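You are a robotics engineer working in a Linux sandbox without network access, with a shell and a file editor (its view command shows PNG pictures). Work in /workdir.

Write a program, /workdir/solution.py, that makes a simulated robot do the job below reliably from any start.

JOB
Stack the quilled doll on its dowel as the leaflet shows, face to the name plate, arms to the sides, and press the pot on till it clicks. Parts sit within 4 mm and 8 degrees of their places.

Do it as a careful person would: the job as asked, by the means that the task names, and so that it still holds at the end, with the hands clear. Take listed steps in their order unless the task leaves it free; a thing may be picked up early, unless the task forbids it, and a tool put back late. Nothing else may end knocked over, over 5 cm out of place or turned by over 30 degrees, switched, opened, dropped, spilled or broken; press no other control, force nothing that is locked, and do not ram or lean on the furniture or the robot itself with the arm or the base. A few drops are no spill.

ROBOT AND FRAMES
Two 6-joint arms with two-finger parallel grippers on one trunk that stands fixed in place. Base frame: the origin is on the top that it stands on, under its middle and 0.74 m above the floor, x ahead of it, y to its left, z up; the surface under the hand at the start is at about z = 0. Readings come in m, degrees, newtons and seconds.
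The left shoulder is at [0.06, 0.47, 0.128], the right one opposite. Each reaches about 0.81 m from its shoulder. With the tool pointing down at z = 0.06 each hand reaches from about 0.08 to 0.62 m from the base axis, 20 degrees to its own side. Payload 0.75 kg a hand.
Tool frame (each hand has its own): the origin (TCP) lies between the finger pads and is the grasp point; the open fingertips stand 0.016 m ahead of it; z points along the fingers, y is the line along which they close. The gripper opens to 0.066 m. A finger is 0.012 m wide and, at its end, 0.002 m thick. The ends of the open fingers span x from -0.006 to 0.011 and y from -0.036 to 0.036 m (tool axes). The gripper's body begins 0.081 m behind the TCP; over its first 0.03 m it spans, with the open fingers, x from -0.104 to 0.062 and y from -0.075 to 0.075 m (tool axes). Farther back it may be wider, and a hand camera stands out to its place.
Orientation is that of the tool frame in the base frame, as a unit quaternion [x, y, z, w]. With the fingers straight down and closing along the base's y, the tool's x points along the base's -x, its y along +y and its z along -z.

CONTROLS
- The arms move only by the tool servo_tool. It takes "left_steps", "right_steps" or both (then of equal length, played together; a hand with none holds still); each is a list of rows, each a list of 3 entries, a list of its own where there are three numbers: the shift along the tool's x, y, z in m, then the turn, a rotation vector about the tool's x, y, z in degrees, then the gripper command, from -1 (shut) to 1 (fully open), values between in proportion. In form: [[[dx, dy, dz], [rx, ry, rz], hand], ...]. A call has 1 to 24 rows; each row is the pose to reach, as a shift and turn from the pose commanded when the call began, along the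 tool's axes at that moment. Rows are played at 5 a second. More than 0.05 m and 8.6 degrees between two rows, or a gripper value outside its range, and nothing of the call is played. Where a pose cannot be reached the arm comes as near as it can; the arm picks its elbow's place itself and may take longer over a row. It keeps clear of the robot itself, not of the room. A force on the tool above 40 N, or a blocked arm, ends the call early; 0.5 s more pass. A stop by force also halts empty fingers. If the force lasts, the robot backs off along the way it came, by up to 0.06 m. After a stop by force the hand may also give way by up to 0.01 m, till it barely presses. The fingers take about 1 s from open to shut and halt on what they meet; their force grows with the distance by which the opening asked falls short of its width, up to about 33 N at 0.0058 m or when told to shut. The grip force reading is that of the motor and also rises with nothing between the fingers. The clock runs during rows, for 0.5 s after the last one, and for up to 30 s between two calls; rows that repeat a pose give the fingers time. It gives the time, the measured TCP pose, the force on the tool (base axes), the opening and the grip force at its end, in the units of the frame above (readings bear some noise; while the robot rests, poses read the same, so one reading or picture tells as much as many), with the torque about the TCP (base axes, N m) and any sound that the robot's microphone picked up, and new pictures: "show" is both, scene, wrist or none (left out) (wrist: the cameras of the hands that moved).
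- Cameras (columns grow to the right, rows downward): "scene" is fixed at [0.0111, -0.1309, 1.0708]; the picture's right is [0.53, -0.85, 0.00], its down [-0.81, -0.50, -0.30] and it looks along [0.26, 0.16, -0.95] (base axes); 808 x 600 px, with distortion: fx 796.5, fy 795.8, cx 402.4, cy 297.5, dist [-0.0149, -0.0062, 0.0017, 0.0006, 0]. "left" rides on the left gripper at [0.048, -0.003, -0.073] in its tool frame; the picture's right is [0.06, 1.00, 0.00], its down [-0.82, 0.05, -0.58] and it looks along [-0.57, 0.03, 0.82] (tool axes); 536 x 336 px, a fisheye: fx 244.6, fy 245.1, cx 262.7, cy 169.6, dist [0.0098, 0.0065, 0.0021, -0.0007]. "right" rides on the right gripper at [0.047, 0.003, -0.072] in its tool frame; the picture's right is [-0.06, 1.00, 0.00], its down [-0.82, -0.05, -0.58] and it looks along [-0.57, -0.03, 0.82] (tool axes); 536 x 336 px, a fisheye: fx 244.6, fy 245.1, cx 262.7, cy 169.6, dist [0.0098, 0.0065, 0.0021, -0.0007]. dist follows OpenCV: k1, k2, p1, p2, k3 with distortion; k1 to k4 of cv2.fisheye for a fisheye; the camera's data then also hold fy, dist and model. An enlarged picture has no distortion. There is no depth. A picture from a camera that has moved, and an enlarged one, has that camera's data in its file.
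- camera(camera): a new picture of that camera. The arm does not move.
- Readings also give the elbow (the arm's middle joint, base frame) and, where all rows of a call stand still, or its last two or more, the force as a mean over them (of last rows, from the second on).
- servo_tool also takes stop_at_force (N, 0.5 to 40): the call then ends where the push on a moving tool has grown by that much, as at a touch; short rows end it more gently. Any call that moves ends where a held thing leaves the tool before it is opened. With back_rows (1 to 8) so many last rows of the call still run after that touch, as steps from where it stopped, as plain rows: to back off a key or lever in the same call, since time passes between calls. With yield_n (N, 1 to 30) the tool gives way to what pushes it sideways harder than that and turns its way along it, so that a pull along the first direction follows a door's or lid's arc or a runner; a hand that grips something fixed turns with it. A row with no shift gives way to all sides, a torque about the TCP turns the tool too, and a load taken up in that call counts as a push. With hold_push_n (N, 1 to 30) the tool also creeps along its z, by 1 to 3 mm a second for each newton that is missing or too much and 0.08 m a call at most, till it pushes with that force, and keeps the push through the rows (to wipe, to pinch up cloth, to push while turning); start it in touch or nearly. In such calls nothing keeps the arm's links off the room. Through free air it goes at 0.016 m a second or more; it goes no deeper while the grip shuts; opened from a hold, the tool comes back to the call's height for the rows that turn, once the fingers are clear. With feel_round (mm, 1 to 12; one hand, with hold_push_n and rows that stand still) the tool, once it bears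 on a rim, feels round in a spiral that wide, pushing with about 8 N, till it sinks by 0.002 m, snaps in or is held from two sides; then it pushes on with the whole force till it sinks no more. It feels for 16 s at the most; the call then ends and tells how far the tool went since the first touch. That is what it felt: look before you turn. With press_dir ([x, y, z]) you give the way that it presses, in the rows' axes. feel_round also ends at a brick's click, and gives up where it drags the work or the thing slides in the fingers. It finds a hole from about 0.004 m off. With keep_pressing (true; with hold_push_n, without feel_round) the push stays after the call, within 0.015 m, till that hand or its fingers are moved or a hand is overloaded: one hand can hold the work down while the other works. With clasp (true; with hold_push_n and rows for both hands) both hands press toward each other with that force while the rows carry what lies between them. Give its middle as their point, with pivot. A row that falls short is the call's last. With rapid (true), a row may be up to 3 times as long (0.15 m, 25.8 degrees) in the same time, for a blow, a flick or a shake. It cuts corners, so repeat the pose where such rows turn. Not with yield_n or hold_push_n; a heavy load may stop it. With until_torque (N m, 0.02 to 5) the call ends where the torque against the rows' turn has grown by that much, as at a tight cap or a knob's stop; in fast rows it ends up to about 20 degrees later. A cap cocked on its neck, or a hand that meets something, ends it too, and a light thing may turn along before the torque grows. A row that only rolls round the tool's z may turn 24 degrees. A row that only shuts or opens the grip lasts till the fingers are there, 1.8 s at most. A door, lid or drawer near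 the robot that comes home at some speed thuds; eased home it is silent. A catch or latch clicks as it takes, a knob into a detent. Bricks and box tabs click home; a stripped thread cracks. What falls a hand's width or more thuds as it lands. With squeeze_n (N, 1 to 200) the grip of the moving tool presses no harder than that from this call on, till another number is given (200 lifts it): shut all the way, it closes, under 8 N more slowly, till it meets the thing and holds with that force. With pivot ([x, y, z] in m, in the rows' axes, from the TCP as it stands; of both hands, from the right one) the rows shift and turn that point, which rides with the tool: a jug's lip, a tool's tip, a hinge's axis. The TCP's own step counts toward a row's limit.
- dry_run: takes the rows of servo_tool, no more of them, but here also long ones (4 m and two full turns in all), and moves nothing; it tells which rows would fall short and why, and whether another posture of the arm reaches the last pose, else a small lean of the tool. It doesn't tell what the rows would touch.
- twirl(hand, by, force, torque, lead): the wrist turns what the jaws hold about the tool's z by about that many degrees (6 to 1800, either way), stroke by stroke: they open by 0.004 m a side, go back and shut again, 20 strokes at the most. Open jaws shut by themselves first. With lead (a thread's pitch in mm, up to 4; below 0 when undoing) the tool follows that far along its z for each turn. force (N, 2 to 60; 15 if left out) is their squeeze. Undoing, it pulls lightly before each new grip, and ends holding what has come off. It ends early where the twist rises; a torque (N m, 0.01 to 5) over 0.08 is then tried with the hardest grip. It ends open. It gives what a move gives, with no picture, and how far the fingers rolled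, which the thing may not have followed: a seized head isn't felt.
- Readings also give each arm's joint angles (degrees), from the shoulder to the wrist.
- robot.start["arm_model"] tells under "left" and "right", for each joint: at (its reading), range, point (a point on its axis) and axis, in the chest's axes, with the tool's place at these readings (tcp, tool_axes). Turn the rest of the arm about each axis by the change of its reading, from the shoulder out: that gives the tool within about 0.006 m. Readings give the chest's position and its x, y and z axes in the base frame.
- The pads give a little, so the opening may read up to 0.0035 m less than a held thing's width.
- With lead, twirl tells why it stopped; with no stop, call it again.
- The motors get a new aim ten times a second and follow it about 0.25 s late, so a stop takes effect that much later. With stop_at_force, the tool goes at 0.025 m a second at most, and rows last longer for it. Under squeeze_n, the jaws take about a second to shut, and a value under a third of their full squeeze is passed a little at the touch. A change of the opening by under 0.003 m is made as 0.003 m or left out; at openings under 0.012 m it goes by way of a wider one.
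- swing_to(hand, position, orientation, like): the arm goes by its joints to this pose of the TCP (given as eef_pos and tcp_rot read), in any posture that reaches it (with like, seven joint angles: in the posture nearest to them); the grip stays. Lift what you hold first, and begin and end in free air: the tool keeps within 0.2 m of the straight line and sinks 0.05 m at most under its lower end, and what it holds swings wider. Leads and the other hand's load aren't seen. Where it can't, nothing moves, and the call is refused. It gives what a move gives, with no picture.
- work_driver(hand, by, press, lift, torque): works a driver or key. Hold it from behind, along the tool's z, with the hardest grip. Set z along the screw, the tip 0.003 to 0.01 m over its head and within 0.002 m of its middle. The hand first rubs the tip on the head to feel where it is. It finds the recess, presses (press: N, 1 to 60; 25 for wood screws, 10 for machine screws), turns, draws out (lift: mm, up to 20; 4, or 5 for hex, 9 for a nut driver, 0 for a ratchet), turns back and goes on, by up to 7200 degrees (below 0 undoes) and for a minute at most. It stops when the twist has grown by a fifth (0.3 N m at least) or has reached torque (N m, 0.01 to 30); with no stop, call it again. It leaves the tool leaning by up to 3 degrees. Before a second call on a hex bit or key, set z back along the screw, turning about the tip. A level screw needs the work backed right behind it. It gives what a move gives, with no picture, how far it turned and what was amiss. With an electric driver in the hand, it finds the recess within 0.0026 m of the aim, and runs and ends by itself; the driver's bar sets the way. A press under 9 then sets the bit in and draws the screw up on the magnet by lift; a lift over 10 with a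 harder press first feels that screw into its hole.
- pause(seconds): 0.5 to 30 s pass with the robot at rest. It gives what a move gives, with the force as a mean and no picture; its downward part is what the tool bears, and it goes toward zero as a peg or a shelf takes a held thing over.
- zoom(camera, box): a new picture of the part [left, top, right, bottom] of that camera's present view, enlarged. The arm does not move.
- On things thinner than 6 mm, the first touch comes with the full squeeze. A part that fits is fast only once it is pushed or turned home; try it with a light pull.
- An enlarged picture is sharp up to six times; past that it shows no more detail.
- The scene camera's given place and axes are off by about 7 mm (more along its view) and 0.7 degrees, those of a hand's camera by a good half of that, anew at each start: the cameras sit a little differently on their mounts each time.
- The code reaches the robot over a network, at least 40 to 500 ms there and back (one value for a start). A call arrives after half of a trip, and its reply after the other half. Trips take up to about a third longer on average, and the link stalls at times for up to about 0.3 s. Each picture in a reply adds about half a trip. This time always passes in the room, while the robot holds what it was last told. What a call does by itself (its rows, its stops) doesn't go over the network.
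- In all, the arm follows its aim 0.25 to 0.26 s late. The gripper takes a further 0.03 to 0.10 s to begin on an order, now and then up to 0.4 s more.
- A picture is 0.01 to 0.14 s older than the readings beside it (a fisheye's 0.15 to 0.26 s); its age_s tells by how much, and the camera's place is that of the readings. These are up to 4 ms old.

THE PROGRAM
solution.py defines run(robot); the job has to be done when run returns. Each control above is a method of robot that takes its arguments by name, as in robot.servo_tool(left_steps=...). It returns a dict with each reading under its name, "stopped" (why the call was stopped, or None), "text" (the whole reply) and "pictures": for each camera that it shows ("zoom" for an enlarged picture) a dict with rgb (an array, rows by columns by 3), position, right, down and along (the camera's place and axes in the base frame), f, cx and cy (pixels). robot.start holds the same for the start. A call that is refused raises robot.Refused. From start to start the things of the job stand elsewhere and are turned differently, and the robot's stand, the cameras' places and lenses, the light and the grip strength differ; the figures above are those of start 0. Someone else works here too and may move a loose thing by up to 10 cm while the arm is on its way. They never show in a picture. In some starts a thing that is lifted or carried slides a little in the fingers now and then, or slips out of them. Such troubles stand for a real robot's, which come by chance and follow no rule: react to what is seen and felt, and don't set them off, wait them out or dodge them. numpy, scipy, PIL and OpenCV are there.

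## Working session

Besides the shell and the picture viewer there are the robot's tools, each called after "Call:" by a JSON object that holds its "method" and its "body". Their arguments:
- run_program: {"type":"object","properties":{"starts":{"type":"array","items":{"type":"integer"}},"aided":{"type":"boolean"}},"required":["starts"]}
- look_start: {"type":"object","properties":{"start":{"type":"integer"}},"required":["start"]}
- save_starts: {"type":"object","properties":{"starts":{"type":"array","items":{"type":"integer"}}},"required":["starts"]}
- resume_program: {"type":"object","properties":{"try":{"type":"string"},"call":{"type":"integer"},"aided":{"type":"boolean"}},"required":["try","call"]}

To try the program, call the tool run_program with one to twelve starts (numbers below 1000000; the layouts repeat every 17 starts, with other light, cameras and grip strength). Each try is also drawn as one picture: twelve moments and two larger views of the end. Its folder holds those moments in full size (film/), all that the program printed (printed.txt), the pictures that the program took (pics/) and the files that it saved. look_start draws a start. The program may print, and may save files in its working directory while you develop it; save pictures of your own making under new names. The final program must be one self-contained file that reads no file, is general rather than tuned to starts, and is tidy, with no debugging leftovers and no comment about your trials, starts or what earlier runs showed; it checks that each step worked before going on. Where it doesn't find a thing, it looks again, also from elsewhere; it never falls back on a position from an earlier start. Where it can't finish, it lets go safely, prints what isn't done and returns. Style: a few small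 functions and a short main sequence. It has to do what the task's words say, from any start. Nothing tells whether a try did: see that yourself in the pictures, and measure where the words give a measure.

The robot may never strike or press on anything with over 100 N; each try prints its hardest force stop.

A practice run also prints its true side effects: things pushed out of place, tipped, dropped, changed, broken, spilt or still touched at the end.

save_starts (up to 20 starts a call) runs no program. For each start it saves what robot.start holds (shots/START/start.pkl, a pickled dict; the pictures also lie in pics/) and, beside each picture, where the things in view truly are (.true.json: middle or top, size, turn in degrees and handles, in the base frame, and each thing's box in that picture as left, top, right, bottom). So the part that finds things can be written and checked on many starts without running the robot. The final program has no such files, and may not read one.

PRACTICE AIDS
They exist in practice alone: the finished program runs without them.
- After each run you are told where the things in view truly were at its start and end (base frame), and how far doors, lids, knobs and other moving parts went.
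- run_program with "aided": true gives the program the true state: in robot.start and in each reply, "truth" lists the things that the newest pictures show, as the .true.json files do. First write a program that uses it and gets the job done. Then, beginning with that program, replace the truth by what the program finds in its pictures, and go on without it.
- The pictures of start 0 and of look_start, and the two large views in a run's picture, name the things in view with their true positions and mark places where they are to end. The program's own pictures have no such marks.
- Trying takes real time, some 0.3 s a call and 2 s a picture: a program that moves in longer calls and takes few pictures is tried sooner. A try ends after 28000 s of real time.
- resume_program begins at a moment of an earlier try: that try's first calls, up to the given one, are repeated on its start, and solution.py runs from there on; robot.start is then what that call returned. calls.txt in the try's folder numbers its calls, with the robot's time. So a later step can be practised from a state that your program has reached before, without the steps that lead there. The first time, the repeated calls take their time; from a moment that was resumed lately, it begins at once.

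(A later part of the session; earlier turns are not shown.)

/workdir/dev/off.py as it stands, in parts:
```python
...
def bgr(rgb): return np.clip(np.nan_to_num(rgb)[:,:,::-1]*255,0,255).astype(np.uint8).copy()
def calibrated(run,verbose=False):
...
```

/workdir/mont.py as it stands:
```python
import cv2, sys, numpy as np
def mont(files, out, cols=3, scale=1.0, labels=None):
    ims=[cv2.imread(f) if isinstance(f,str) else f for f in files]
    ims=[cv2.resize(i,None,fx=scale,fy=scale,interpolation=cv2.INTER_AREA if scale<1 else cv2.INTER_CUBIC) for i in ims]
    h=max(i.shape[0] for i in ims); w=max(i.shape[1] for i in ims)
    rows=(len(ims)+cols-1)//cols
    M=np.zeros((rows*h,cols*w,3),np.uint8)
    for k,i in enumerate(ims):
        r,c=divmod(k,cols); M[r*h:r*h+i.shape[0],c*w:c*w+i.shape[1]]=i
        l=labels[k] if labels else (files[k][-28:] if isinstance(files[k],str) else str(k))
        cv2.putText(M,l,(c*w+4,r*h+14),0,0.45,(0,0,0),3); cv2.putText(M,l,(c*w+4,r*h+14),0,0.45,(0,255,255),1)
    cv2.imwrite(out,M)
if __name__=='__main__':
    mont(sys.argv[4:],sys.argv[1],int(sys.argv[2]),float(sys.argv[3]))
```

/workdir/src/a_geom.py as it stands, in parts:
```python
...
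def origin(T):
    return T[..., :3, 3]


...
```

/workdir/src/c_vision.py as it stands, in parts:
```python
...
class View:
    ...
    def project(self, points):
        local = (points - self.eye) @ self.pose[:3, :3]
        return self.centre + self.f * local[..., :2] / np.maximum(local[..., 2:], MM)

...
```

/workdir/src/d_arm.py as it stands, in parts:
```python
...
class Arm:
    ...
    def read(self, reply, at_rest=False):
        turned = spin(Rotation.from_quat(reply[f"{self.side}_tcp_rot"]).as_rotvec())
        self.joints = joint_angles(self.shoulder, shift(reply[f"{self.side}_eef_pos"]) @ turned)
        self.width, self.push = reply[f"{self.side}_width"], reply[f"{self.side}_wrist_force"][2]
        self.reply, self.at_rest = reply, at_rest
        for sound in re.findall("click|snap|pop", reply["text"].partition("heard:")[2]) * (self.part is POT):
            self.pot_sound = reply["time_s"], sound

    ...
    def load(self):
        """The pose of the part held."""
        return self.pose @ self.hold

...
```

```bash
cd /workdir && cat src/g_plan.py src/h_task.py
```

```text
# ---------------------------------------------------------------- planning

FINGER_BALLS = np.array([(-2.4, 1, 14.8, 1.5), (5, 1, 14.8, 1.5), (-3, 2, 8, 3.5), (8, 2, 8, 3.5), (-4, 4, -3, 6),
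                         (10, 4, -3, 6), (-5, 7, -18, 10), (13, 7, -18, 10), (-7, 13, -38, 16), (15, 13, -38, 16),
                         (0, 18, -62, 27)]) * MM  # x, y, z and radius
HAND_BALLS = np.array([(0, y, -101, 26) for y in (-60, -30, 0, 30, 60)]
                      + [(53, 0, -80, 17), (35, 0, -105, 22), (-93, 10, -116, 26), (-93, -10, -116, 26),
                         (-65, 0, -124, 28), (0, 0, -135, 38), (0, 0, -175, 46), (0, 0, -210, 50)]) * MM
SIGHT_LINE = unit(np.array([-0.46, 0, 0.89]))  # from the camera past the fingertips, in the hand's axes
CRUISE = DOWEL_TOP + 0.04


def room(arm, joints, blocks, opening, load=None, ample=1.5 * MM):
    """The arm's least gap to the blocks; 1 is ample, which is more for bulkier members."""
    finger = FINGER_BALLS + [0, opening / 2, 0, 0]
    balls = np.vstack([finger, finger * [1, -1, 1, 1], HAND_BALLS])
    if load:
        balls = np.vstack([balls, np.insert(transform(arm.hold, load.points[::len(load.points) // 24]), 3, 4 * MM, 1)])
    poses = arm.pose_at(joints)
    elbow = elbow_places(arm.shoulder, joints)
    forearm = np.linspace(elbow[..., 1, :], origin(poses @ shift(-HAND_LENGTH * UP)), 6, axis=-2)
    centres = np.concatenate([transform(poses, balls[:, :3]), elbow, forearm], -2)
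    radii = np.r_[balls[:, 3], [0.05] * 2, [0.04] * 6]
    gaps = np.min([block.distance(centres.reshape(-1, 3)) for block in blocks], axis=0).reshape(centres.shape[:-1])
    return ((gaps - radii) / (ample + radii / 4)).min(-1)


def awkwardness(arm, joints, blocks, opening, load=None):
    """Small where there is room and the joints are far from their limits, infinite where it cannot be."""
    leeway = np.minimum(joints - JOINT_RANGE[0], JOINT_RANGE[1] - joints).min(-1)
    cost, within = np.full(leeway.shape, np.inf), leeway > 0
    if within.any():
        gap = room(arm, joints[within], blocks, opening, load)
        cost[within] = np.where(gap > 0, 2 * np.exp(-1.5 * abs(gap)), np.inf)
    return cost + np.exp(-np.maximum(leeway, 0) / 8)


def travel(scene, arm, goal):
    """Take the hand up, across and down to a pose, by the detour that leaves the arm most room."""
    detours = np.array([(0, -back, back - up, 0, 0, 0) for back in (-14, 0, 12, 30) for up in (-15, 0, 8, 20)])
    blocks, start, end = scene.obstacles(arm) + [hand_block(scene.other(arm).pose)], arm.joints, arm.joints_for(goal)

    def leg(a, b):
        gap = room(arm, np.linspace(a, b, int(abs(b - a).max() / 6) + 6), blocks, arm.width, arm.part, 0.02)
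        return np.linalg.norm((b - a)[..., :3], axis=-1) / 100 + 8 * np.exp(-3 * gap.min(0))

    out, back = (np.clip(arm.joints_for(raised(T, max(CRUISE - origin(T)[2], 0))) + detours, *JOINT_RANGE)
                 for T in (arm.pose, goal))
    cost = leg(start, out)[:, None] + leg(out[:, None], back) + leg(back, end)
    i, k = np.unravel_index(cost.argmin(), cost.shape)
    arm.swing(out[i], back[k], end)


def bring(scene, arm, goal):
    """Send the other arm home, then take this one to a pose."""
    other = scene.other(arm)
    if not other.is_home:
        travel(scene, other, other.home)
    travel(scene, arm, goal)


def go_and_face(scene, point, side, part=None):
    """Bring a free hand's camera to face a point, as nearly as may be from the given side."""
    heading, tilt, distance = grid(range(0, 360, 20), range(-30, 61, 15), [0.17, 0.22, 0.28, 0.34]).T
    berth, options = [post(origin(scene.stand), DOWEL_TOP, 0.08), post((0, 0), 0.04, 9)], []
    for arm in (arm for arm in scene.arms if not arm.part):
        poses = shift(point) @ hand_turn(heading, tilt) @ shift(-origin(arm.mount) - distance[:, None] * SIGHT_LINE)
        outward = -rotate(poses, SIGHT_LINE)
        sight = point + np.linspace(0.02, 0.17, 20)[:, None, None] * outward
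        hidden = np.any([block.distance(sight) < 5 * MM for block in scene.obstacles(arm, part)], axis=(0, 1))
        joints = arm.joints_for(poses)
        cost = (awkwardness(arm, joints, scene.obstacles(arm) + berth, OPEN + 0.02) + 3 * hidden - 4 * outward @ side
                + 3 * distance + abs(joints - arm.joints).max(1) / 500 - joints[:, 2] / 200)
        options.append((cost.min(), arm, poses[cost.argmin()]))
    cost, arm, pose = min(options, key=lambda option: option[0])
    if cost == np.inf:
        raise Setback("no camera can get near enough")
    bring(scene, arm, pose)
    return arm


def grips_on(part, frame):
    """Hand poses on the part, by tilt and heading in a frame, and how far the part juts out under the fingers."""
    tilt, heading = np.meshgrid(np.arange(-154, 155, 7), np.arange(0, 360, 10), indexing="ij")
    depth = max(17.5 * MM - part.below, 9 * MM)
    pinch = np.stack([(1.3 - 3 * np.clip(tilt / 30, -1, 1)) * MM, 0 * tilt, depth + 0 * tilt], -1)
    grips = frame @ hand_turn(heading, tilt) @ shift(-pinch)
    x, y, z = np.moveaxis(transform(inverse(grips), part.points), -1, 0) / MM
    under_finger = (z < 19) & (x > -12 + 0.31 * z) & (x < 16 - 0.41 * z)
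    return grips, (abs(y) * under_finger).max(-1) * MM - part.radius


def wide_enough(part):
    return min(2 * part.radius + 12 * MM, OPEN)


def pick_cost(scene, arm, part, hands):
    """How awkward it is to take up or set down a part with these hand poses."""
    joints = arm.joints_for(np.array([raised(hands, height) for height in (0, 0.02, 0.04)]))
    return awkwardness(arm, joints, scene.obstacles(arm, part), wide_enough(part)).max(0)


def run_of(part):
    """How far the part travels from the tip of the dowel to its seat."""
    return DOWEL_TOP + part.below - seat_height(part)


def threading_cost(scene, arm, part, hands):
    """How awkward it is to bring a part down to these hand poses, and how far it is left to slide."""
    rises = (run_of(part) + 20 * MM) * np.linspace(1, 0, 14) ** 1.3
    joints = arm.joints_for(np.array([raised(hands, rise) for rise in rises]))
    cost = np.maximum.accumulate(awkwardness(arm, joints, scene.obstacles(arm, part), 2 * part.radius + 8 * MM))
    longest_slide = 0 if part is POT else max(rises[0] - 0.08, 6 * MM)
    cost = np.moveaxis(cost, 0, -1) + np.where(rises <= longest_slide, 25 * rises, np.inf)
    return cost.min(-1), rises[cost.argmin(-1)]


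def grip_options(scene, part, pose, frame, allowance):
    """For each arm that can take the part up: the cost of its best grip, the arm and that grip."""
    grips, juts = grips_on(part, frame)
    unhandy = np.where(juts < allowance, (tilt_of(hand_turn(0, 20) @ inverse(grips)) / 60) ** 2, np.inf)
    unhandy += 10 * np.maximum(-0.47 - grips[..., 2, 0], 0)  # a low camera cannot tell how far off the dowel is
    for hand in scene.failed_grips:
        unhandy += 3 * (apart(hand, pose) < 0.03) * np.exp(-(angle_of(inverse(hand) @ pose @ grips) / 45) ** 2)
    for arm in scene.arms:
        cost = pick_cost(scene, arm, part, pose @ grips) + unhandy
        rows = np.isfinite(cost).any(1)
        if rows.any():
            threading = np.minimum(threading_cost(scene, arm, part, scene.seat(part) @ grips[rows])[0], 10)
            cost[rows] += np.min([np.roll(threading, k // 10, 1) for k in range(0, 360, part.period or 10)], axis=0)
            yield cost.min(), arm, grips.reshape(-1, 4, 4)[cost.argmin()]


def plan_grip(scene, part, pose):
    """The arm and grip with which the part can be threaded on, or else at least be set down better."""
    by_its_sides, a_bit_higher, anyhow = np.eye(4), shift(2 * MM * pose[2, :3]), moved_to(inverse(pose), 0)
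    for frame, allowance in ((by_its_sides, 0.5 * MM), (a_bit_higher, 1.5 * MM), (anyhow, 1.5 * MM)):
        options = list(grip_options(scene, part, pose, frame, allowance))
        if options:
            return min(options, key=lambda option: option[0])[1:]
    raise Setback(f"no hand can get at the {part.name}")


def lookout(scene, arm, over):
    """A hand pose near the one over the dowel from which the dowel shows past the part held."""
    across, along, rise = grid(np.linspace(-0.04, 0.04, 5), np.linspace(-0.1, 0.1, 21), [0, 0.015, 0.03]).T
    poses = shift(across[:, None] * over[:3, 1] + along[:, None] * np.cross(UP, over[:3, 1])) @ raised(over, rise)
    view = arm.without_load(arm.photograph())
    free = cv2.distanceTransform(np.uint8(np.pad(view.clear[90:-90, 20:-20], [(90, 90), (20, 20)])), cv2.DIST_L2, 3)
    dowel = grid([0], [0], np.linspace(DOWEL_TOP - 0.02, DOWEL_TOP, 24))
    marks = transform(scene.stand, np.vstack([dowel, BASE_MARKS]))
    shows = sample(np.minimum(free / 25, 1), view.project(transform(arm.pose @ inverse(poses), marks)), 0).mean(1)
    cost = awkwardness(arm, arm.joints_for(poses), scene.obstacles(arm), arm.width, arm.part)
    return poses[np.argmin(np.minimum(cost, 99) / 4 - 4 * shows + 5 * apart(poses, over))]


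def resting_place(scene, arm):
    """A hand pose that stands its part, as upright as may be, where it can be taken up from many sides."""
    part, blocks = arm.part, scene.obstacles(arm)
    places = grid(np.arange(0.1, 0.45, 0.03), np.arange(-0.42, 0.43, 0.03), [BOARD_TOP])
    gap = np.sort([block.distance(places) for block in blocks], axis=0)[1]
    places = places[gap > part.extent + 0.03] * [1, 1, 0]
    turns = hand_turn(*grid(range(0, 360, 30), range(-60, 61, 4)).T)
    lowest = transform(turns @ arm.hold, part.points)[..., 2].min(1)
    hands = shift(places[:, None]) @ raised(turns, MM - lowest)
    cost = np.array([pick_cost(scene, arm, part, hand) for hand in hands])
    cost += (10 * np.minimum(cost, 2).mean(1, keepdims=True)
             + abs(wrap(tilt_of(turns @ arm.hold), 180 if part.two_sided else 360)) / 10)
    if not np.isfinite(cost).any():
        raise Setback(f"there is no room to set the {part.name} down")
    return hands.reshape(-1, 4, 4)[cost.argmin()]


# ---------------------------------------------------------------- finding things

SURVEY = [  # for the left hand: its place, its heading as seen from the shoulder, its tilt
    ((0.28, 0.30, 0.24), 30, 12), ((0.20, 0.30, 0.26), 110, 30), ((0.35, 0.32, 0.26), 150, 40),
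    ((0.31, 0.19, 0.255), 118, 25), ((0.26, 0.04, 0.25), 150, 30), ((0.18, 0.14, 0.23), 100, 40),
    ((0.20, 0.20, 0.24), -40, 15), ((0.24, 0.24, 0.24), -110, 30)]


def tour(arm):
    """Take the arm over its side of the table and home again, giving a wide view at each stop."""
    for place, heading, tilt in SURVEY:
        place = np.multiply(place, [1, arm.sign, 1])
        x, y, _ = arm.shoulder - place
        arm.swing(arm.joints_for(shift(place) @ hand_turn(np.degrees(np.arctan2(y, x)) + arm.sign * heading, tilt)))
        yield arm.photograph()
    arm.swing(arm.joints_for(arm.home))


def first_survey(scene):
    """Calibrate the arms and their cameras and map the table."""
    wide, cork, fingers = ({arm: [] for arm in scene.arms} for _ in range(3))
    for arm in scene.arms:
        arm.line(arm.home)
    for arm in scene.arms:
        for view in tour(arm):
            wide[arm].append(view.picture)
            table = np.array([arm.view_of(picture).colours_at(NEAR_TABLE) for picture in wide[arm]])
            arm.gain *= TABLE_RGB / table_colour(table)
            fingers[arm].append(arm.photograph(2.3, (263, 135)))
            inward = cv2.distanceTransform(np.pad(cork_mask(arm.view_of(view.picture)), 1), cv2.DIST_L2, 3)
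            if inward.max() > 10:
                middle = view.on_level(np.array(cv2.minMaxLoc(inward)[3]), BOARD_TOP)
                cork[arm].append(arm.look_at(middle, 0.26).picture)
    calibrate({arm: list(map(arm.view_of, wide[arm] + cork[arm])) for arm in scene.arms}, fingers)
    take_stock(scene, [arm.view_of(picture) for arm in scene.arms for picture in wide[arm]])


def go_home(scene):
    bring(scene, scene.arms[0], scene.arms[0].home)


def look_around(scene):
    """Wide views of the table from the hands that are free."""
    go_home(scene)
    return [view for arm in scene.arms if not arm.part for view in tour(arm)]


def take_stock(scene, views):
    scene.map(views)
    for part in reversed(scene.loose):
        with suppress(Setback):
            examine(scene, part)
    find_name_plate(scene)


def fit_stand(scene, view):
    last = raised(scene.stand, -origin(scene.stand)[2])
    shape = StandOutline(scene.stacked, origin(inverse(last) @ view.pose))
    steps = np.arange(-12, 13, 6) * MM
    rough = [fit_edges(view, shape, start, (18, 12, 8, 6), firmness=(1, 1, 3000, 1e6, 1e6, 40))[0]
             for start in shift(grid(steps, steps, [0])) @ last]
    return max((fit_edges(view, shape, pose, (5, 4, 3, 3), last, (1, 1, 500, 300, 300, 40)) for pose in rough),
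               key=lambda entry: entry[1].mean())


def sight_stand(scene, view):
    """Measure the stand's place anew, making most sure of the dowel's tip, and its turn if its base shows."""
    pose, fits = fit_stand(scene, view)
    if fits.mean() < (0.5 if scene.stacked else 0.6) or abs(origin(pose)[2]) > 8 * MM:
        raise Setback("the stand is not where it was")
    base_shows = np.isfinite(view.colours_at(transform(pose[None], BASE_MARKS))).mean() > 0.5
    turned = wrap(yaw_of(pose) - yaw_of(scene.stand), 90) * base_shows
    scene.stand = moved_to(scene.stand @ turn("z", turned), transform(pose, DOWEL_TOP * UP)[0] - DOWEL_TOP * UP)


def find_stand(scene, arm):
    """Measure the stand's pose from where the arm is, or else search for it; gives the arm that saw it."""
    for look in range(8):
        with suppress(Setback):
            sight_stand(scene, arm.without_load(arm.look_at(origin(scene.stand) + 0.06 * UP, 0.24)))
            return arm
        if look == 3:
            scene.map_stand(scene.plan_without_leaflet(look_around(scene)))
        arm = go_and_face(scene, origin(scene.stand), next(scene.sides))
        scene.map_stand(scene.plan_without_leaflet([arm.photograph()]), within=0.13)
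    raise Setback("the stand cannot be found")


def shows_name_plate(scene):
    """Look at what is taken for the stand's front; true if the plate is there."""
    plate = grid([BASE_HALF + MM], np.linspace(-0.02, 0.02, 30), np.linspace(0.011, 0.019, 6))
    arm = go_and_face(scene, transform(scene.stand, plate).mean(0), unit(scene.stand[:3, 0] + 0.7 * UP))
    with suppress(Setback):
        sight_stand(scene, arm.look_at(origin(scene.stand) + 0.06 * UP, 0.24))
    points = transform(scene.stand, plate)
    view = arm.look_at(points.mean(0), 0.15)
    strips = points + np.linspace(-4 * MM, 4 * MM, 17)[:, None, None] * scene.stand[:3, 0]
    return colour_map(np.nan_to_num(view.colours_at(strips)), "brass").mean(1).max() > 0.4


def find_name_plate(scene):
    """Look at the stand's sides in turn and take the one with the plate as its front."""
    for _ in range(12):
        if shows_name_plate(scene):
            return
        expected = scene.stand
        find_stand(scene, go_and_face(scene, origin(expected), next(scene.sides)))
        if apart(expected, scene.stand) < 0.01:
            scene.stand = scene.stand @ turn("z", 90)
    raise Setback("the name plate cannot be found")


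def identify(scene, arm, part, spot):
    """Make sure that the part is at this spot, and see how it lies; some show that only from their front."""
    view = arm.look_at(origin(spot), 2 * part.extent + 0.05)
    pose = locate(view, part, spot, enough=1.1 if scene.is_threaded(part, spot, 6 * MM) else 2)
    if part.colour == "blue" and BODICE in scene.loose and blue_part_at(view, pose) is not part:
        raise Setback(f"this is not the {part.name}")
    scene.note(part, pose)
    if part in (BODICE, HEAD):
        front = pose[:3, 0] if part is HEAD else 1.5 * turned_toward(pose, arm.shoulder)[:3, 0]
        arm = go_and_face(scene, origin(pose), unit(front + 1.2 * UP), part)
        with suppress(Setback):
            scene.note(part, locate(arm.look_at(origin(pose), 0.09), part, pose))


def spots_around(scene, arm, part, guess):
    yield guess
    yield from scene.spots(scene.plan_without_leaflet([arm.photograph()]), part)


def examine(scene, part):
    """Look closely at and around the places where the part may be, from two sides if need be."""
    for guess in scene.loose[part] * 2:
        arm = go_and_face(scene, origin(guess), next(scene.sides), part)
        for spot in spots_around(scene, arm, part, guess):
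            with suppress(Setback):
                return identify(scene, arm, part, spot)
    raise Setback(f"the {part.name} cannot be found")


def find_part(scene, part):
    """Look for a part where it was last seen, and then all over the table."""
    try:
        examine(scene, part)
    except Setback:
        take_stock(scene, look_around(scene))
        examine(scene, part)


# ---------------------------------------------------------------- handling parts

SQUEEZE, FULL_SQUEEZE, FIRM_PUSH = 16, 200, 32  # newtons


def measure_hold(arm):
    """See how the part sits in the fingers."""
    arm.check_grip()
    view = arm.look_at(origin(arm.load), 2 * arm.part.extent + 0.025)
    hand = view.pose @ inverse(arm.mount)
    arm.hold = inverse(hand) @ locate(view, arm.part, hand @ arm.hold, enough=0.9)


def approach(scene, part):
    """Bring a hand over the part: gives the arm, the part's pose as seen from there, and the grip."""
    for within in (8, 11, 14):
        planned = scene.loose[part][0]
        arm, grip = plan_grip(scene, part, planned)
        bring(scene, arm, raised(planned @ grip, scene.clearance(planned)))
        if not arm.faces(planned):
            arm.set_opening(wide_enough(part))
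            arm.glide(raised(planned @ grip, 0.04))
        view = arm.look_at(origin(planned), 2 * part.extent + 0.036)
        arm.opening = OPEN
        seen = scene.note(part, locate(view, part, planned, enough=1.1))
        if apart(planned, scene.loose[part][0]) < 5 * MM and difference(part, planned, seen) < within:
            return arm, seen, moved_to(planned, origin(seen)) @ grip
    raise Setback(f"the {part.name} does not lie still")


def take_hold(scene, part):
    """Grip a part; one that is on the dowel already also tells where the dowel is."""
    arm, pose, hand = approach(scene, part)
    if scene.is_threaded(part, pose, 9 * MM):
        scene.stand = shift((origin(pose) - origin(scene.stand)) * [1, 1, 0]) @ scene.stand
    arm.set_opening(wide_enough(part))
    try:
        arm.settle(raised(hand, part.above + 7 * MM), (1.5 * MM, 1.5 * MM, 3 * MM))
        arm.settle(hand, (1.5 * MM, 1.5 * MM, MM))
        arm.part, arm.hold = part, inverse(arm.pose) @ pose
        arm.set_opening(0, squeeze_n=SQUEEZE)
        arm.check_grip()
    except Setback:
        scene.failed_grips.append(hand)
        raise
    return arm


def rise(scene, arm):
    stretch = 0.02 if arm.part and scene.at_dowel(arm.pose, 0.03) else 0.06
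    arm.glide(raised(arm.pose, scene.clearance(arm.pose)), stretch)


def let_go(scene, arm):
    """Open the fingers a little, draw them back and lift the hand clear."""
    scene.loose[arm.part], arm.part = [arm.load], None
    arm.set_opening(arm.width + 9 * MM)
    arm.line(arm.pose @ shift(-0.025 * UP), 0.01)
    rise(scene, arm)
    arm.opening = OPEN


def over_seat(scene, arm, height):
    """The nearest hand pose that holds the part in line with the dowel, this high over its seat."""
    return raised(turned_like(arm.part, scene.seat(arm.part), arm.load), height) @ inverse(arm.hold)


def carry_to_dowel(scene, arm):
    """Take the part to where the dowel shows past it; true if the dowel is seen where it was."""
    part = arm.part
    hands = scene.seat(part) @ turn("z", np.arange(0, 360, part.period or 10)) @ inverse(arm.hold)
    cost = threading_cost(scene, arm, part, hands)[0]
    if cost.min() == np.inf:
        raise Setback(f"the {part.name} needs another grip")
    bring(scene, arm, lookout(scene, arm, raised(hands[cost.argmin()], run_of(part) + 18 * MM)))
    with suppress(Setback):
        sight_stand(scene, arm.without_load(arm.look_at(origin(scene.stand) + 0.12 * UP, 0.16)))
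        return True
    find_stand(scene, arm)
    return False


def has_slipped(arm):
    """Measure the hold anew; true if it has changed so much that the way must be planned again."""
    before = arm.hold
    measure_hold(arm)
    return difference(arm.part, before, arm.hold) > 12 or apart(before, arm.hold) > 7 * MM


def enter_tip(scene, arm):
    """Lower the part onto the tip of the dowel."""
    tip = run_of(arm.part)
    if has_slipped(arm):
        return
    arm.settle(over_seat(scene, arm, tip + 14 * MM), (2 * MM, 2 * MM, 5 * MM))
    if has_slipped(arm):
        return
    arm.line(over_seat(scene, arm, tip + 7 * MM))
    arm.settle(over_seat(scene, arm, tip + 3 * MM), (1.1 * MM, 1.1 * MM, 4 * MM))
    arm.glide(over_seat(scene, arm, tip - 10 * MM), 5 * MM)
    measure_hold(arm)


def guide_down(scene, arm):
    """Take the part down the dowel as far as the hand can follow, turning it to the front."""
    slide = threading_cost(scene, arm, arm.part, over_seat(scene, arm, 0)[None])[1][0]
    least = 1.5 * MM if arm.part.period else 5 * MM  # keeps the fingertips off the part below
    arm.glide(over_seat(scene, arm, np.clip(slide + MM, least, run_of(arm.part) - 12 * MM)))


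def press_home(scene, arm):
    """Push the pot straight down till it clicks, then ease off."""
    arm.set_opening(0, squeeze_n=FULL_SQUEEZE)
    arm.creep(-1.5 * MM, until=lambda: scene.pot_is_fast or arm.push > FIRM_PUSH)
    arm.creep(1.5 * MM, until=lambda: arm.push < 4)
    if not scene.pot_is_fast:
        raise Setback("the pot has not clicked")


def thread_on(scene, arm):
    """Bring the part held onto the dowel, turned about the right way."""
    for _ in range(6):
        if scene.is_threaded(arm.part, arm.load) and difference(arm.part, scene.seat(arm.part), arm.load) < 30:
            return
        rise(scene, arm)
        measure_hold(arm)
        if carry_to_dowel(scene, arm):
            enter_tip(scene, arm)
    raise Setback(f"the {arm.part.name} does not go on the dowel")


def set_down(scene, arm):
    rise(scene, arm)
    with suppress(Setback):
        measure_hold(arm)
    hand = resting_place(scene, arm)
    bring(scene, arm, raised(hand, 0.04))
    arm.glide(hand, 0.01)


def free_hands(scene):
    """After a setback: leave what the hands hold on the dowel or on the table, and lift them clear."""
    for arm in scene.arms:
        if arm.part and arm.is_empty:
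            scene.loose[arm.part].append(shift(origin(arm.pose) * [1, 1, 0]))
            arm.part = None
            arm.set_opening(0.02)
        if arm.part:
            if not scene.is_threaded(arm.part, arm.load, 6 * MM):
                set_down(scene, arm)
            let_go(scene, arm)
        elif origin(arm.pose)[2] < CRUISE:
            rise(scene, arm)
        arm.opening = OPEN


def is_seated(scene, arm, part, within=4):
    """Look at the doll from where the arm is; true if the part is in its place, to within so many degrees."""
    seat = scene.seat(part)
    try:
        pose = locate(arm.look_at(origin(seat), 2 * part.extent + 0.04), part, seat, enough=1.1)
    except Setback:
        return False
    height = (origin(pose) - origin(seat))[2]
    if height > -7 * MM:
        scene.loose[part] = [pose]
    return (scene.at_dowel(pose, 6 * MM) and abs(height) < 7 * MM and (part is not POT or scene.pot_is_fast)
            and difference(part, seat, pose) < (within if part.period else 12))


def is_done(scene, arm, part):
    """Whether the part is seated; bodice and head are also checked from the side of the name plate."""
    seated, front = is_seated(scene, arm, part), scene.stand[:3, 0]
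    if seated and part in (BODICE, HEAD):
        arm = go_and_face(scene, origin(scene.seat(part)), unit(front + UP), part)
        seated = is_seated(scene, arm, part, within=12)
        find_name_plate(scene)
    return seated and front @ scene.stand[:3, 0] > 0.7


def add_part(scene, part):
    """Work on a part till it is seen in its place on the dowel."""
    for attempt in range(9):
        try:
            if attempt:
                free_hands(scene)
                onlooker = go_and_face(scene, origin(scene.seat(part)), next(scene.sides), part)
                if is_done(scene, find_stand(scene, onlooker), part):
                    return
            if attempt or not scene.loose[part]:
                find_part(scene, part)
            arm = take_hold(scene, part)
            thread_on(scene, arm)
            (press_home if part is POT else guide_down)(scene, arm)
            let_go(scene, arm)
            if is_done(scene, arm, part):
                return
        except TROUBLE as setback:
            print(f"Setback: {setback}.")
    raise Setback(f"the {part.name} could not be put in its place")


def build_doll(scene):
    for part in LEAFLET_ORDER[len(scene.stacked):]:
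        add_part(scene, part)
        scene.stacked.append(part)
        del scene.loose[part]


def persist(step, scene):
    """Give a step three tries."""
    for _ in range(2):
        with suppress(*TROUBLE):
            return step(scene)
    step(scene)


def run(robot):
    scene = Scene([Arm(robot, "left"), Arm(robot, "right")])
    try:
        persist(first_survey, scene)
        build_doll(scene)
    except TROUBLE as setback:
        missing = ", ".join(part.name for part in LEAFLET_ORDER[len(scene.stacked):])
        print(f"Stopping: {setback}. Not in place: {missing}.")
    if scene.leaflet is not None:
        for step in (free_hands, go_home):
            with suppress(*TROUBLE):
                persist(step, scene)
```

View /workdir/runs/037_start193/film.png

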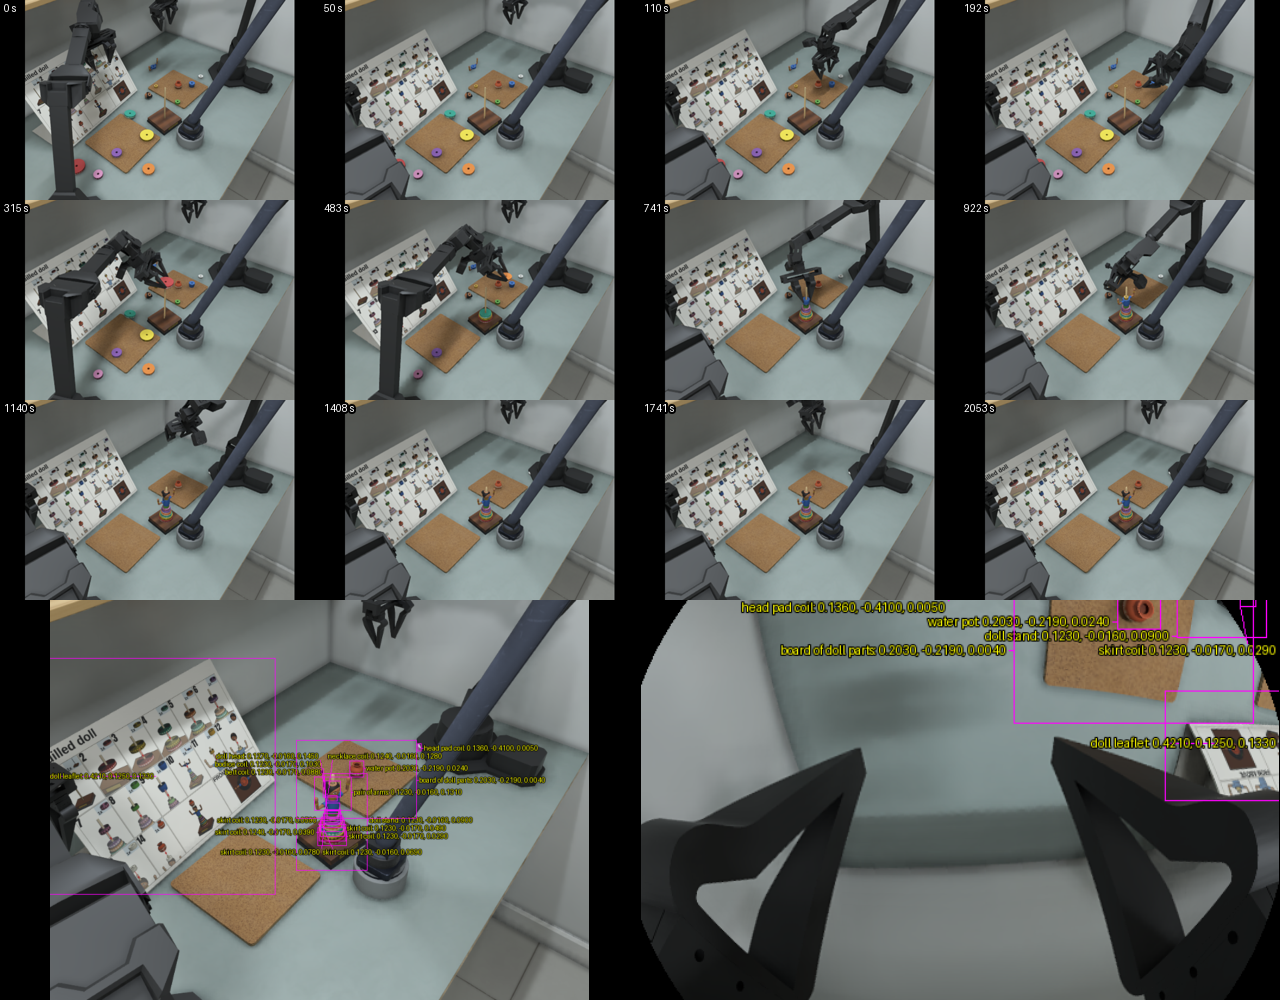

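```bash
cd /workdir && cat dev/t56.py | head -40; cat dev/off.py; cat src/d_arm.py | head -120
```

```text
exec(open('/workdir/dev/off.py').read())
import json
def pic(run,n):
    d=json.load(open(f'/workdir/runs/{run}/pics/{n:03d}_zoom.json')); d['rgb']=cv2.imread(f'/workdir/runs/{run}/pics/{n:03d}_zoom.png')[:,:,::-1]; return d
if __name__=='__main__':
  sc=Fake(); sc.stacked=LEAFLET_ORDER[:2]
  for f in sorted(glob.glob('/workdir/runs/035_start184/pics/*zoom.json')):
    n=int(f.split('/')[-1][:3]); 
    if not 280<n<430: continue
    p=pic('035_start184',n)
    if not p["f"]<560: continue
    v=View(p,camera_pose(p),np.ones(3)/255); out=[]
    for dx,dy in ((0,0),(.004,0),(0,.004),(-.004,-.004)):
        sc.stand=shift([.176+dx,-.037+dy,0])@turn('z',179); T,ft=fit_stand(sc,v); out.append('y%.0f %.2f'%(yaw_of(T),ft.mean()))
    print(n,p['f'],out)
import sys,glob; sys.path[:0]=['/workdir']
exec(compile(''.join(open(f).read() for f in sorted(glob.glob('/workdir/src/*.py'))+['/workdir/dev/logtools.py']),'all','exec'))
from mont import mont
class Fake: pass
def load_survey(run):
    d=f'/workdir/runs/{run}/'
    if not os.path.exists(d+'survey.pkl'):
        L=pickle.load(open(d+'log.pkl','rb')); out={'start':L[0][1]}; TH={}
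        for t,r in L:
            if isinstance(r,dict): TH.update(things(r))
        out['start']['truth']=list(TH.values())
        for s in('left','right'): out[s]=[r['pictures']['zoom'] for t,r in L if t=='survey'+s]
        pickle.dump(out,open(d+'survey.pkl','wb'))
    out=pickle.load(open(d+'survey.pkl','rb')); r=Fake(); r.start=out['start']
    return {Arm(r,s):out[s] for s in('left','right')},things(r.start)
def bgr(rgb): return np.clip(np.nan_to_num(rgb)[:,:,::-1]*255,0,255).astype(np.uint8).copy()
def calibrated(run,verbose=False):
    shots,TH=load_survey(run); out=pickle.load(open(f'/workdir/runs/{run}/survey.pkl','rb')); f=f'/workdir/runs/{run}/cal.pkl'
    for a in shots: a.gain=TABLE_RGB/table_colour(np.array([a.view_of(p).colours_at(NEAR_TABLE) for p in shots[a]]))*a.gain
    if verbose or not os.path.exists(f):
        calibrate({a:[a.view_of(p) for p in shots[a]+out.get(a.side+'cork',[])] for a in shots},{a:[a.view_of(p) for p in out.get(a.side+'tips',shots[a])] for a in shots})
        pickle.dump([(a.offsets,a.mount) for a in shots],open(f,'wb'))
    for a,c in zip(shots,pickle.load(open(f,'rb'))): a.offsets,a.mount=c
    return list(shots),[a.view_of(p) for a in shots for p in shots[a]],TH

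def records(path):
    with open(path,'rb') as f:
        while True:
            try: yield pickle.load(f)
            except EOFError: return
def fits(pattern,kind='part',want=lambda call,a:True):
    for d in sorted(glob.glob('/workdir/runs/'+pattern)):
        if not os.path.exists(d+'/fits.pkl'): continue
        for call,k,p,pose,gain,clear,a in records(d+'/fits.pkl'):
            if k!=kind or not want(call,a): continue
            p['rgb']=cv2.imdecode(p['rgb'],1)[:,:,::-1]; v=View(p,pose,gain); v.clear=np.float32(cv2.imdecode(clear,0))
            yield d.split('/')[-1].replace('start','')+':%d'%call,v,a
def fmt(T): return '(%.1f %.1f %.1f) t%.1f y%.1f' % (*(origin(T) * 1000), tilt_of(T), yaw_of(T))
def drawn(view,shape,T,size=536,crop=True,label='',gamma=1):
    uv=view.project(transform(T,shape.outline(origin(inverse(T)@view.pose))[0]))
    c=(uv.max(0)+uv.min(0))/2 if crop else np.array([268,268]); h=np.ptp(uv,axis=0).max()*.62 if crop else 268; k=size/2/h
    im=cv2.warpAffine(bgr((view.rgb*(0.6+0.4*view.clear[...,None]))**gamma),np.array([[k,0,size/2-k*c[0]],[0,k,size/2-k*c[1]]]),(size,size),flags=cv2.INTER_CUBIC)
    for u in (uv-c)*k+size/2: cv2.circle(im,tuple(np.int32(np.clip(u,-999,9999)*16)),14,(0,255,0),-1,cv2.LINE_AA,4)
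    cv2.putText(im,label,(2,size-6),0,.45,(0,0,0),3); cv2.putText(im,label,(2,size-6),0,.45,(0,255,255),1)
    return im
def scene_at(run,n):
    st=pickle.load(open('/workdir/runs/%s/state_%02d.pkl'%(run,n),'rb')); arms=[object.__new__(Arm) for _ in 'lr']
    for a,d in zip(arms,st['arms']): a.pot_sound=0,''; vars(a).update(d)
    scene=Scene(arms); vars(scene).update(st['rest']); scene.stacked=LEAFLET_ORDER[:st['n']]; scene.loose={LEAFLET_ORDER[i]:l for i,l in st['loose'].items()}
    return scene
# ---------------------------------------------------------------- the arms

UPPER_ARM, FOREARM, HAND_LENGTH = np.array([0.06, 0, 0.3]), 0.3, 0.2
JOINT_RANGE = np.array([(-150, -98, 38, -160, 18, -168), (150, 66, 170, 160, 121, 168)])  # with margins
SAG = np.array([0, 0.55, 0.7, 0, 0, 0])  # degrees that the joints hang below their command
PLAY = np.array([0.26, 0.44, 0.46, 0.1, 0.1, 0.1])  # and that friction holds them back
OPEN = 66 * MM
BEARING = 14  # newtons; a downward push beyond this is more than friction
WIDE = 1.4  # the least enlargement used


def tool_pose(shoulder, joints):
    q = np.moveaxis(joints, -1, 0)
    return (shift(shoulder) @ turn("z", q[0]) @ turn("y", q[1]) @ shift(UPPER_ARM) @ turn("y", q[2])
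            @ shift(FOREARM * UP) @ turn("z", q[3]) @ turn("y", q[4]) @ turn("z", q[5]) @ shift(HAND_LENGTH * UP))


def joint_angles(shoulder, T):
    """Joint angles for tool pose(s); a pose beyond reach gives a stretched arm."""
    x, y, z = np.moveaxis(origin(T) - HAND_LENGTH * T[..., :3, 2] - shoulder, -1, 0)
    upper, span = np.linalg.norm(UPPER_ARM), np.sqrt(x * x + y * y + z * z)
    rise, fall = (np.degrees(np.arccos(np.clip((a * a + span * span - b * b) / (2 * a * span), -1, 1)))
                  for a, b in ((upper, FOREARM), (FOREARM, upper)))
    swing, lean = np.degrees([np.arctan2(y, x), np.arctan2(np.hypot(x, y), z)])
    crank = np.degrees(np.arctan2(UPPER_ARM[0], UPPER_ARM[2]))
    W = turn("y", -lean - fall) @ turn("z", -swing) @ T
    twist, roll = np.degrees([np.arctan2(W[..., 1, 2], W[..., 0, 2]), np.arctan2(W[..., 2, 1], -W[..., 2, 0])])
    return np.stack([swing, lean - rise - crank, rise + fall + crank, twist, tilt_of(W), roll], -1)


def elbow_places(shoulder, joints):
    """The bend at the top of the upper arm, and the elbow joint."""
    upper_arm = shift(shoulder) @ turn("z", joints[..., 0]) @ turn("y", joints[..., 1])
    return transform(upper_arm, np.array([UPPER_ARM * UP, UPPER_ARM]))


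def hand_turn(heading, tilt):
    """Fingers down, the camera's side toward the heading and raised by the tilt."""
    return turn("z", heading) @ turn("y", np.negative(tilt)) @ turn("x", 180)


class Arm:
    """An arm with its gripper and camera. Joint angles are as read; poses are the true ones."""

    def __init__(self, robot, side):
        self.robot, self.side, self.sign = robot, side, 1 if side == "left" else -1
        self.shoulder = np.array([0.06, 0.47 * self.sign, 0.128])
        self.home = shift([0.27, 0.42 * self.sign, 0.25]) @ hand_turn(180, 0)
        self.offsets, self.tool = np.zeros(6), np.eye(4)  # errors of the joints and of the fingers' place
        self.slack = np.zeros(6)  # how far friction holds each joint back at present
        self.opening, self.part, self.hold = OPEN, None, None  # `hold` is the held part's pose in the hand
        self.pot_sound = 0, ""  # when the pot was last heard in this hand, and what it was
        self.read(robot.start)
        self.lens = robot.start["pictures"][side]
        self.mount = self.stated_mount = inverse(self.pose) @ camera_pose(self.lens)
        self.gain = TABLE_RGB / table_colour(self.lens["rgb"][:120, 150:390])

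    def read(self, reply, at_rest=False):
        turned = spin(Rotation.from_quat(reply[f"{self.side}_tcp_rot"]).as_rotvec())
        self.joints = joint_angles(self.shoulder, shift(reply[f"{self.side}_eef_pos"]) @ turned)
        self.width, self.push = reply[f"{self.side}_width"], reply[f"{self.side}_wrist_force"][2]
        self.reply, self.at_rest = reply, at_rest
        for sound in re.findall("click|snap|pop", reply["text"].partition("heard:")[2]) * (self.part is POT):
            self.pot_sound = reply["time_s"], sound

    def call(self, control, **arguments):
        try:
            return getattr(self.robot, control)(**arguments)
        except self.robot.Refused as refusal:
            raise Setback(f"the robot refused: {refusal}") from refusal

    def pose_at(self, joints):
        return tool_pose(self.shoulder, joints + self.offsets) @ self.tool

    def joints_for(self, poses):
        return joint_angles(self.shoulder, poses @ inverse(self.tool)) - self.offsets

    @property
    def pose(self):
        return self.pose_at(self.joints)

    @property
    def load(self):
        """The pose of the part held."""
        return self.pose @ self.hold

    @property
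    def is_home(self):
        return apart(self.pose, self.home) < 0.03

    @property
    def is_empty(self):
        """Whether the fingers have shut on nothing thicker than the dowel."""
        return self.width < 7 * MM

    def check_grip(self):
        if self.is_empty:
            raise Setback(f"the {self.part.name} is not in the fingers")

    def servo(self, steps, **options):
        grip = float(2 * self.opening / OPEN - 1)
        rows = [[origin(T).tolist(), np.degrees(rotvec_of(T)).tolist(), grip] for T in steps]
        self.read(self.call("servo_tool", **{f"{self.side}_steps": rows}, **options))

    def follow(self, path, **options):
        """Play up to 24 rows of joint angles, shifted so as to make up for the joints' friction."""
        path = np.array([self.joints, *path]) - SAG + self.slack
        poses, nudged = tool_pose(self.shoulder, path), tool_pose(self.shoulder, path[:, None] + 0.001 * np.eye(6))
        leads = np.zeros((len(path), 3))
        for row in range(1, len(path)):
            J = np.c_[origin(nudged[row]) - origin(poses[row]), rotvec_of(nudged[row] @ inverse(poses[row]))].T / 0.001
            lost, redo = np.zeros(6), np.linalg.pinv(J)[:, :3] @ J[:3]
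            for _ in range(12):
                lost = np.clip(self.slack + path[row] - path[row - 1] + redo @ lost, -PLAY, PLAY) - self.slack
            self.slack = self.slack + lost
            leads[row:] += J[:3] @ lost
        self.servo((inverse(poses[0]) @ shift(leads) @ poses)[1:], **options)
        if self.reply["stopped"]:
            self.slack = np.minimum(SAG, PLAY)
            raise Setback(f"the {self.side} arm {self.reply['stopped']}")
```

```bash
cd /workdir && ls runs/037_start193/pics | wc -l; tail -3 runs/037_start193/calls.txt | cut -c1-200; cat runs/037_start193/pics/006_zoom.json; cat > dev/t70.py <<'E'
import json,glob,numpy as np
P=np.array([0.136,-0.410,0.005])
out=[]
for f in sorted(glob.glob('/workdir/runs/037_start193/pics/*_zoom.json'),key=lambda s:int(s.split('/')[-1].split('_')[0])):
    d=json.load(open(f)); n=int(f.split('/')[-1].split('_')[0])
    v=P-np.array(d['position']); z=v@d['along']
    if z<=0: continue
    u=d['cx']+d['f']*(v@d['right'])/z; w=d['cy']+d['f']*(v@d['down'])/z
    if 20<u<2*d['cx']-20 and 20<w<2*d['cy']-20 and np.linalg.norm(v)<0.5: out.append((n,round(u),round(w),round(d['f']),np.round(d['position'],2).tolist()))
print(len(out))
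for o in out[:45]: print(o)
E
python dev/t70.py
```

```text
678
1157 2048.5 s servo_tool
1158 2050.0 s servo_tool
1159 2052.6 s servo_tool
{"position": [0.2506, 0.3004, 0.321], "right": [0.0762, 0.997, 0.0133], "down": [0.9176, -0.0754, 0.3903], "along": [0.3901, -0.0175, -0.9206], "f": 243.8, "cx": 257.2, "cy": 271.5, "age_s": 0.176}62
(54, 163, 33, 244, [0.25, -0.3, 0.32])
(60, 189, 298, 244, [0.2, -0.29, 0.35])
(61, 133, 403, 484, [0.2, -0.29, 0.35])
(66, 171, 434, 244, [0.35, -0.33, 0.35])
(67, 96, 674, 484, [0.35, -0.33, 0.35])
(68, 628, 1113, 561, [0.35, -0.33, 0.35])
(71, 116, 346, 244, [0.31, -0.17, 0.35])
(74, 29, 504, 642, [0.31, -0.17, 0.35])
(83, 69, 366, 244, [0.19, -0.15, 0.31])
(95, 415, 280, 244, [0.24, -0.24, 0.33])
(107, 33, 529, 1204, [0.1, -0.25, 0.14])
(497, 61, 77, 244, [0.15, -0.26, 0.16])
(677, 200, 155, 244, [0.13, -0.38, 0.18])
(682, 294, 163, 244, [0.15, -0.31, 0.17])
(714, 137, 33, 244, [0.25, -0.3, 0.32])
(717, 185, 310, 244, [0.2, -0.3, 0.35])
(720, 180, 447, 244, [0.35, -0.33, 0.35])
(723, 115, 358, 244, [0.32, -0.18, 0.35])
(729, 67, 385, 244, [0.19, -0.14, 0.32])
(736, 429, 267, 244, [0.24, -0.25, 0.32])
(782, 137, 26, 244, [0.25, -0.3, 0.32])
(785, 185, 309, 244, [0.2, -0.29, 0.35])
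(788, 181, 446, 244, [0.35, -0.33, 0.35])
(791, 115, 362, 244, [0.32, -0.18, 0.35])
(797, 65, 383, 244, [0.2, -0.14, 0.32])
(803, 428, 267, 244, [0.24, -0.25, 0.32])
(851, 138, 33, 244, [0.25, -0.3, 0.32])
(854, 185, 308, 244, [0.2, -0.3, 0.36])
(857, 182, 446, 244, [0.34, -0.33, 0.35])
(860, 117, 359, 244, [0.32, -0.18, 0.35])
(866, 64, 383, 244, [0.2, -0.14, 0.32])
(872, 430, 269, 244, [0.24, -0.25, 0.32])
(921, 133, 26, 244, [0.25, -0.29, 0.32])
(924, 187, 307, 244, [0.2, -0.3, 0.36])
(927, 183, 448, 244, [0.35, -0.33, 0.35])
(930, 116, 358, 244, [0.32, -0.18, 0.35])
(936, 66, 386, 244, [0.19, -0.14, 0.32])
(942, 428, 267, 244, [0.24, -0.25, 0.33])
(988, 137, 27, 244, [0.25, -0.3, 0.32])
(991, 186, 309, 244, [0.2, -0.29, 0.36])
(994, 179, 448, 244, [0.35, -0.33, 0.35])
(997, 119, 359, 244, [0.31, -0.18, 0.35])
(1003, 68, 383, 244, [0.19, -0.14, 0.32])
(1009, 428, 268, 244, [0.24, -0.25, 0.32])
(1058, 137, 26, 244, [0.25, -0.3, 0.32])
```

```bash
cd /workdir && p=runs/037_start193/pics; python mont.py v/a.png 3 0.95 $p/677_zoom.png $p/682_zoom.png $p/717_zoom.png $p/720_zoom.png $p/736_zoom.png $p/723_zoom.png
```

```text
(no output)
```

View /workdir/v/a.png

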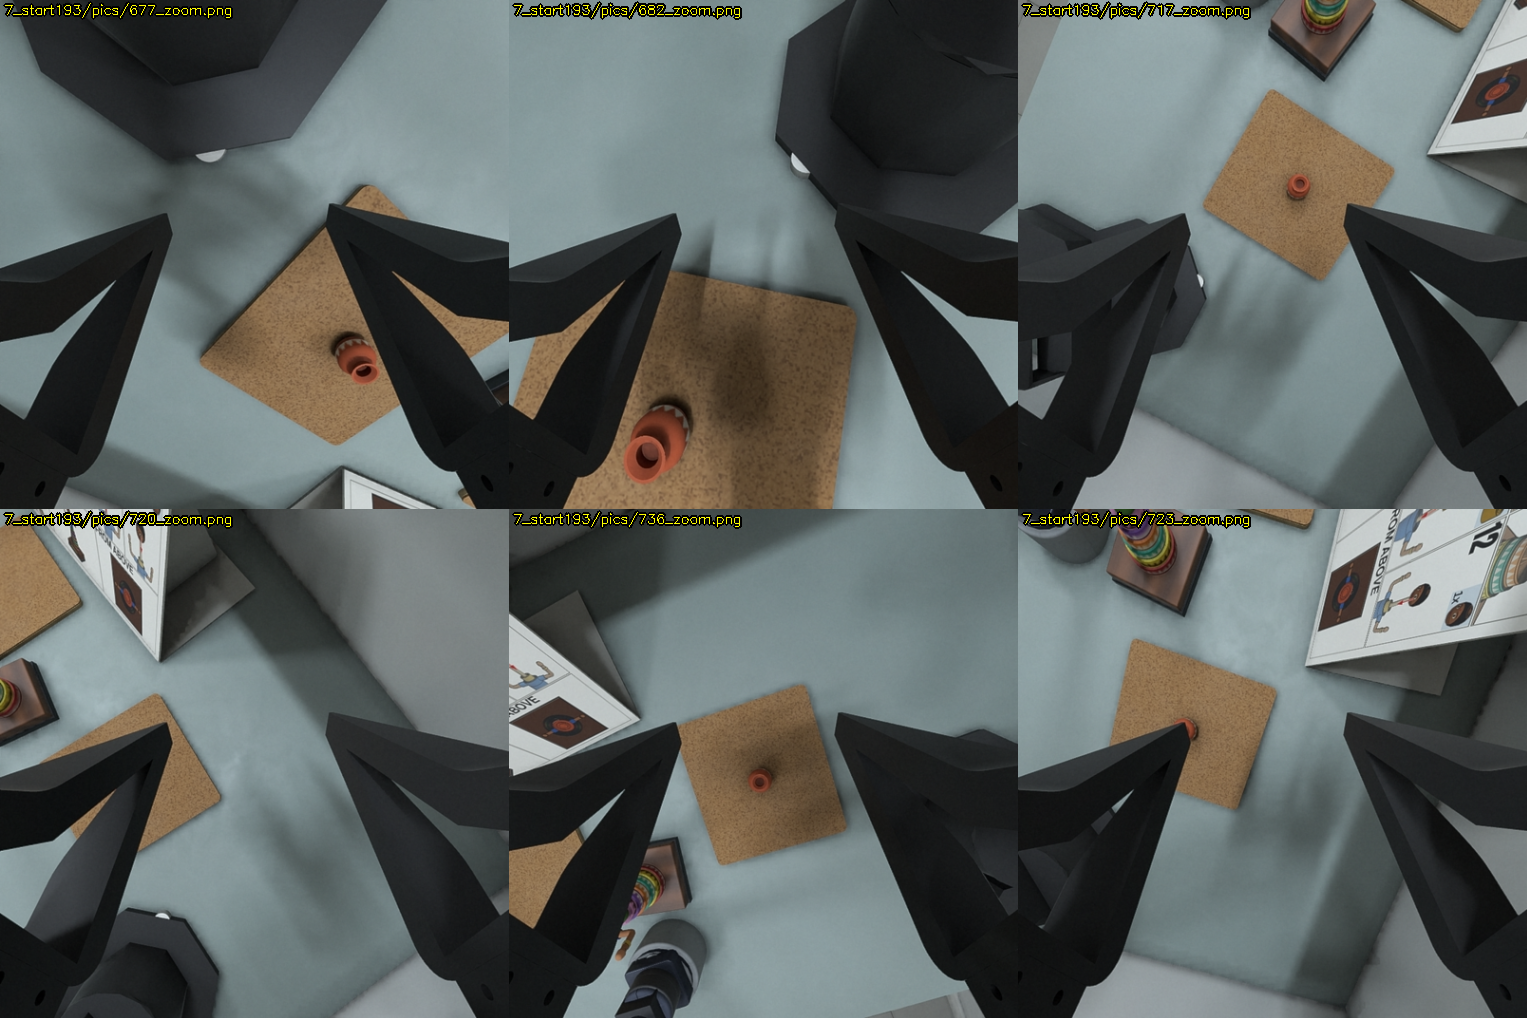

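```bash
cd /workdir && cat > dev/t71.py <<'E'
__name__='x'; exec(open('/workdir/dev/t56.py').read())
run=[d.split('/')[-2] for d in sorted(glob.glob('/workdir/runs/*/cal.pkl'))]; print(run[:30])
arms,views,TH=calibrated(run[-1])
ims=[]
for v in views:
    for a in arms:
        c=np.array([*a.shoulder[:2],0]); uv=v.project((c+[0.06,-0.05*a.sign,0.02])[None])[0]
        if 0<uv[0]<536 and 0<uv[1]<536 and np.linalg.norm(origin(v.pose)-c)<0.5:
            im=cv2.resize(bgr(v.rgb**0.5),None,fx=2,fy=2)
            t=np.radians(np.arange(0,360,4))
            for r,h,col in((0.11,0,(0,255,0)),(0.11,0.02,(0,255,255)),(0.07,0.02,(255,0,0)),(0.07,0.08,(0,0,255))):
                for u in v.project(c+np.c_[r*np.cos(t),r*np.sin(t),h+0*t]):
                    if np.isfinite(u).all(): cv2.circle(im,tuple(np.int32(np.clip(u*2,-999,9999))),1,col,-1)
            x,y=np.clip(np.int32(uv*2)-250,0,1072-500); ims.append(im[y:y+500,x:x+500])
print(len(ims)); ims=(ims+[ims[0]*0]*6)[:6]
cv2.imwrite('/workdir/v/a.png',np.vstack([np.hstack(ims[:3]),np.hstack(ims[3:])]))
E
python dev/t71.py
```

```text
['007_start0', '007_start14', '012_start6', '013_start12', '013_start16', '013_start2']
10
```

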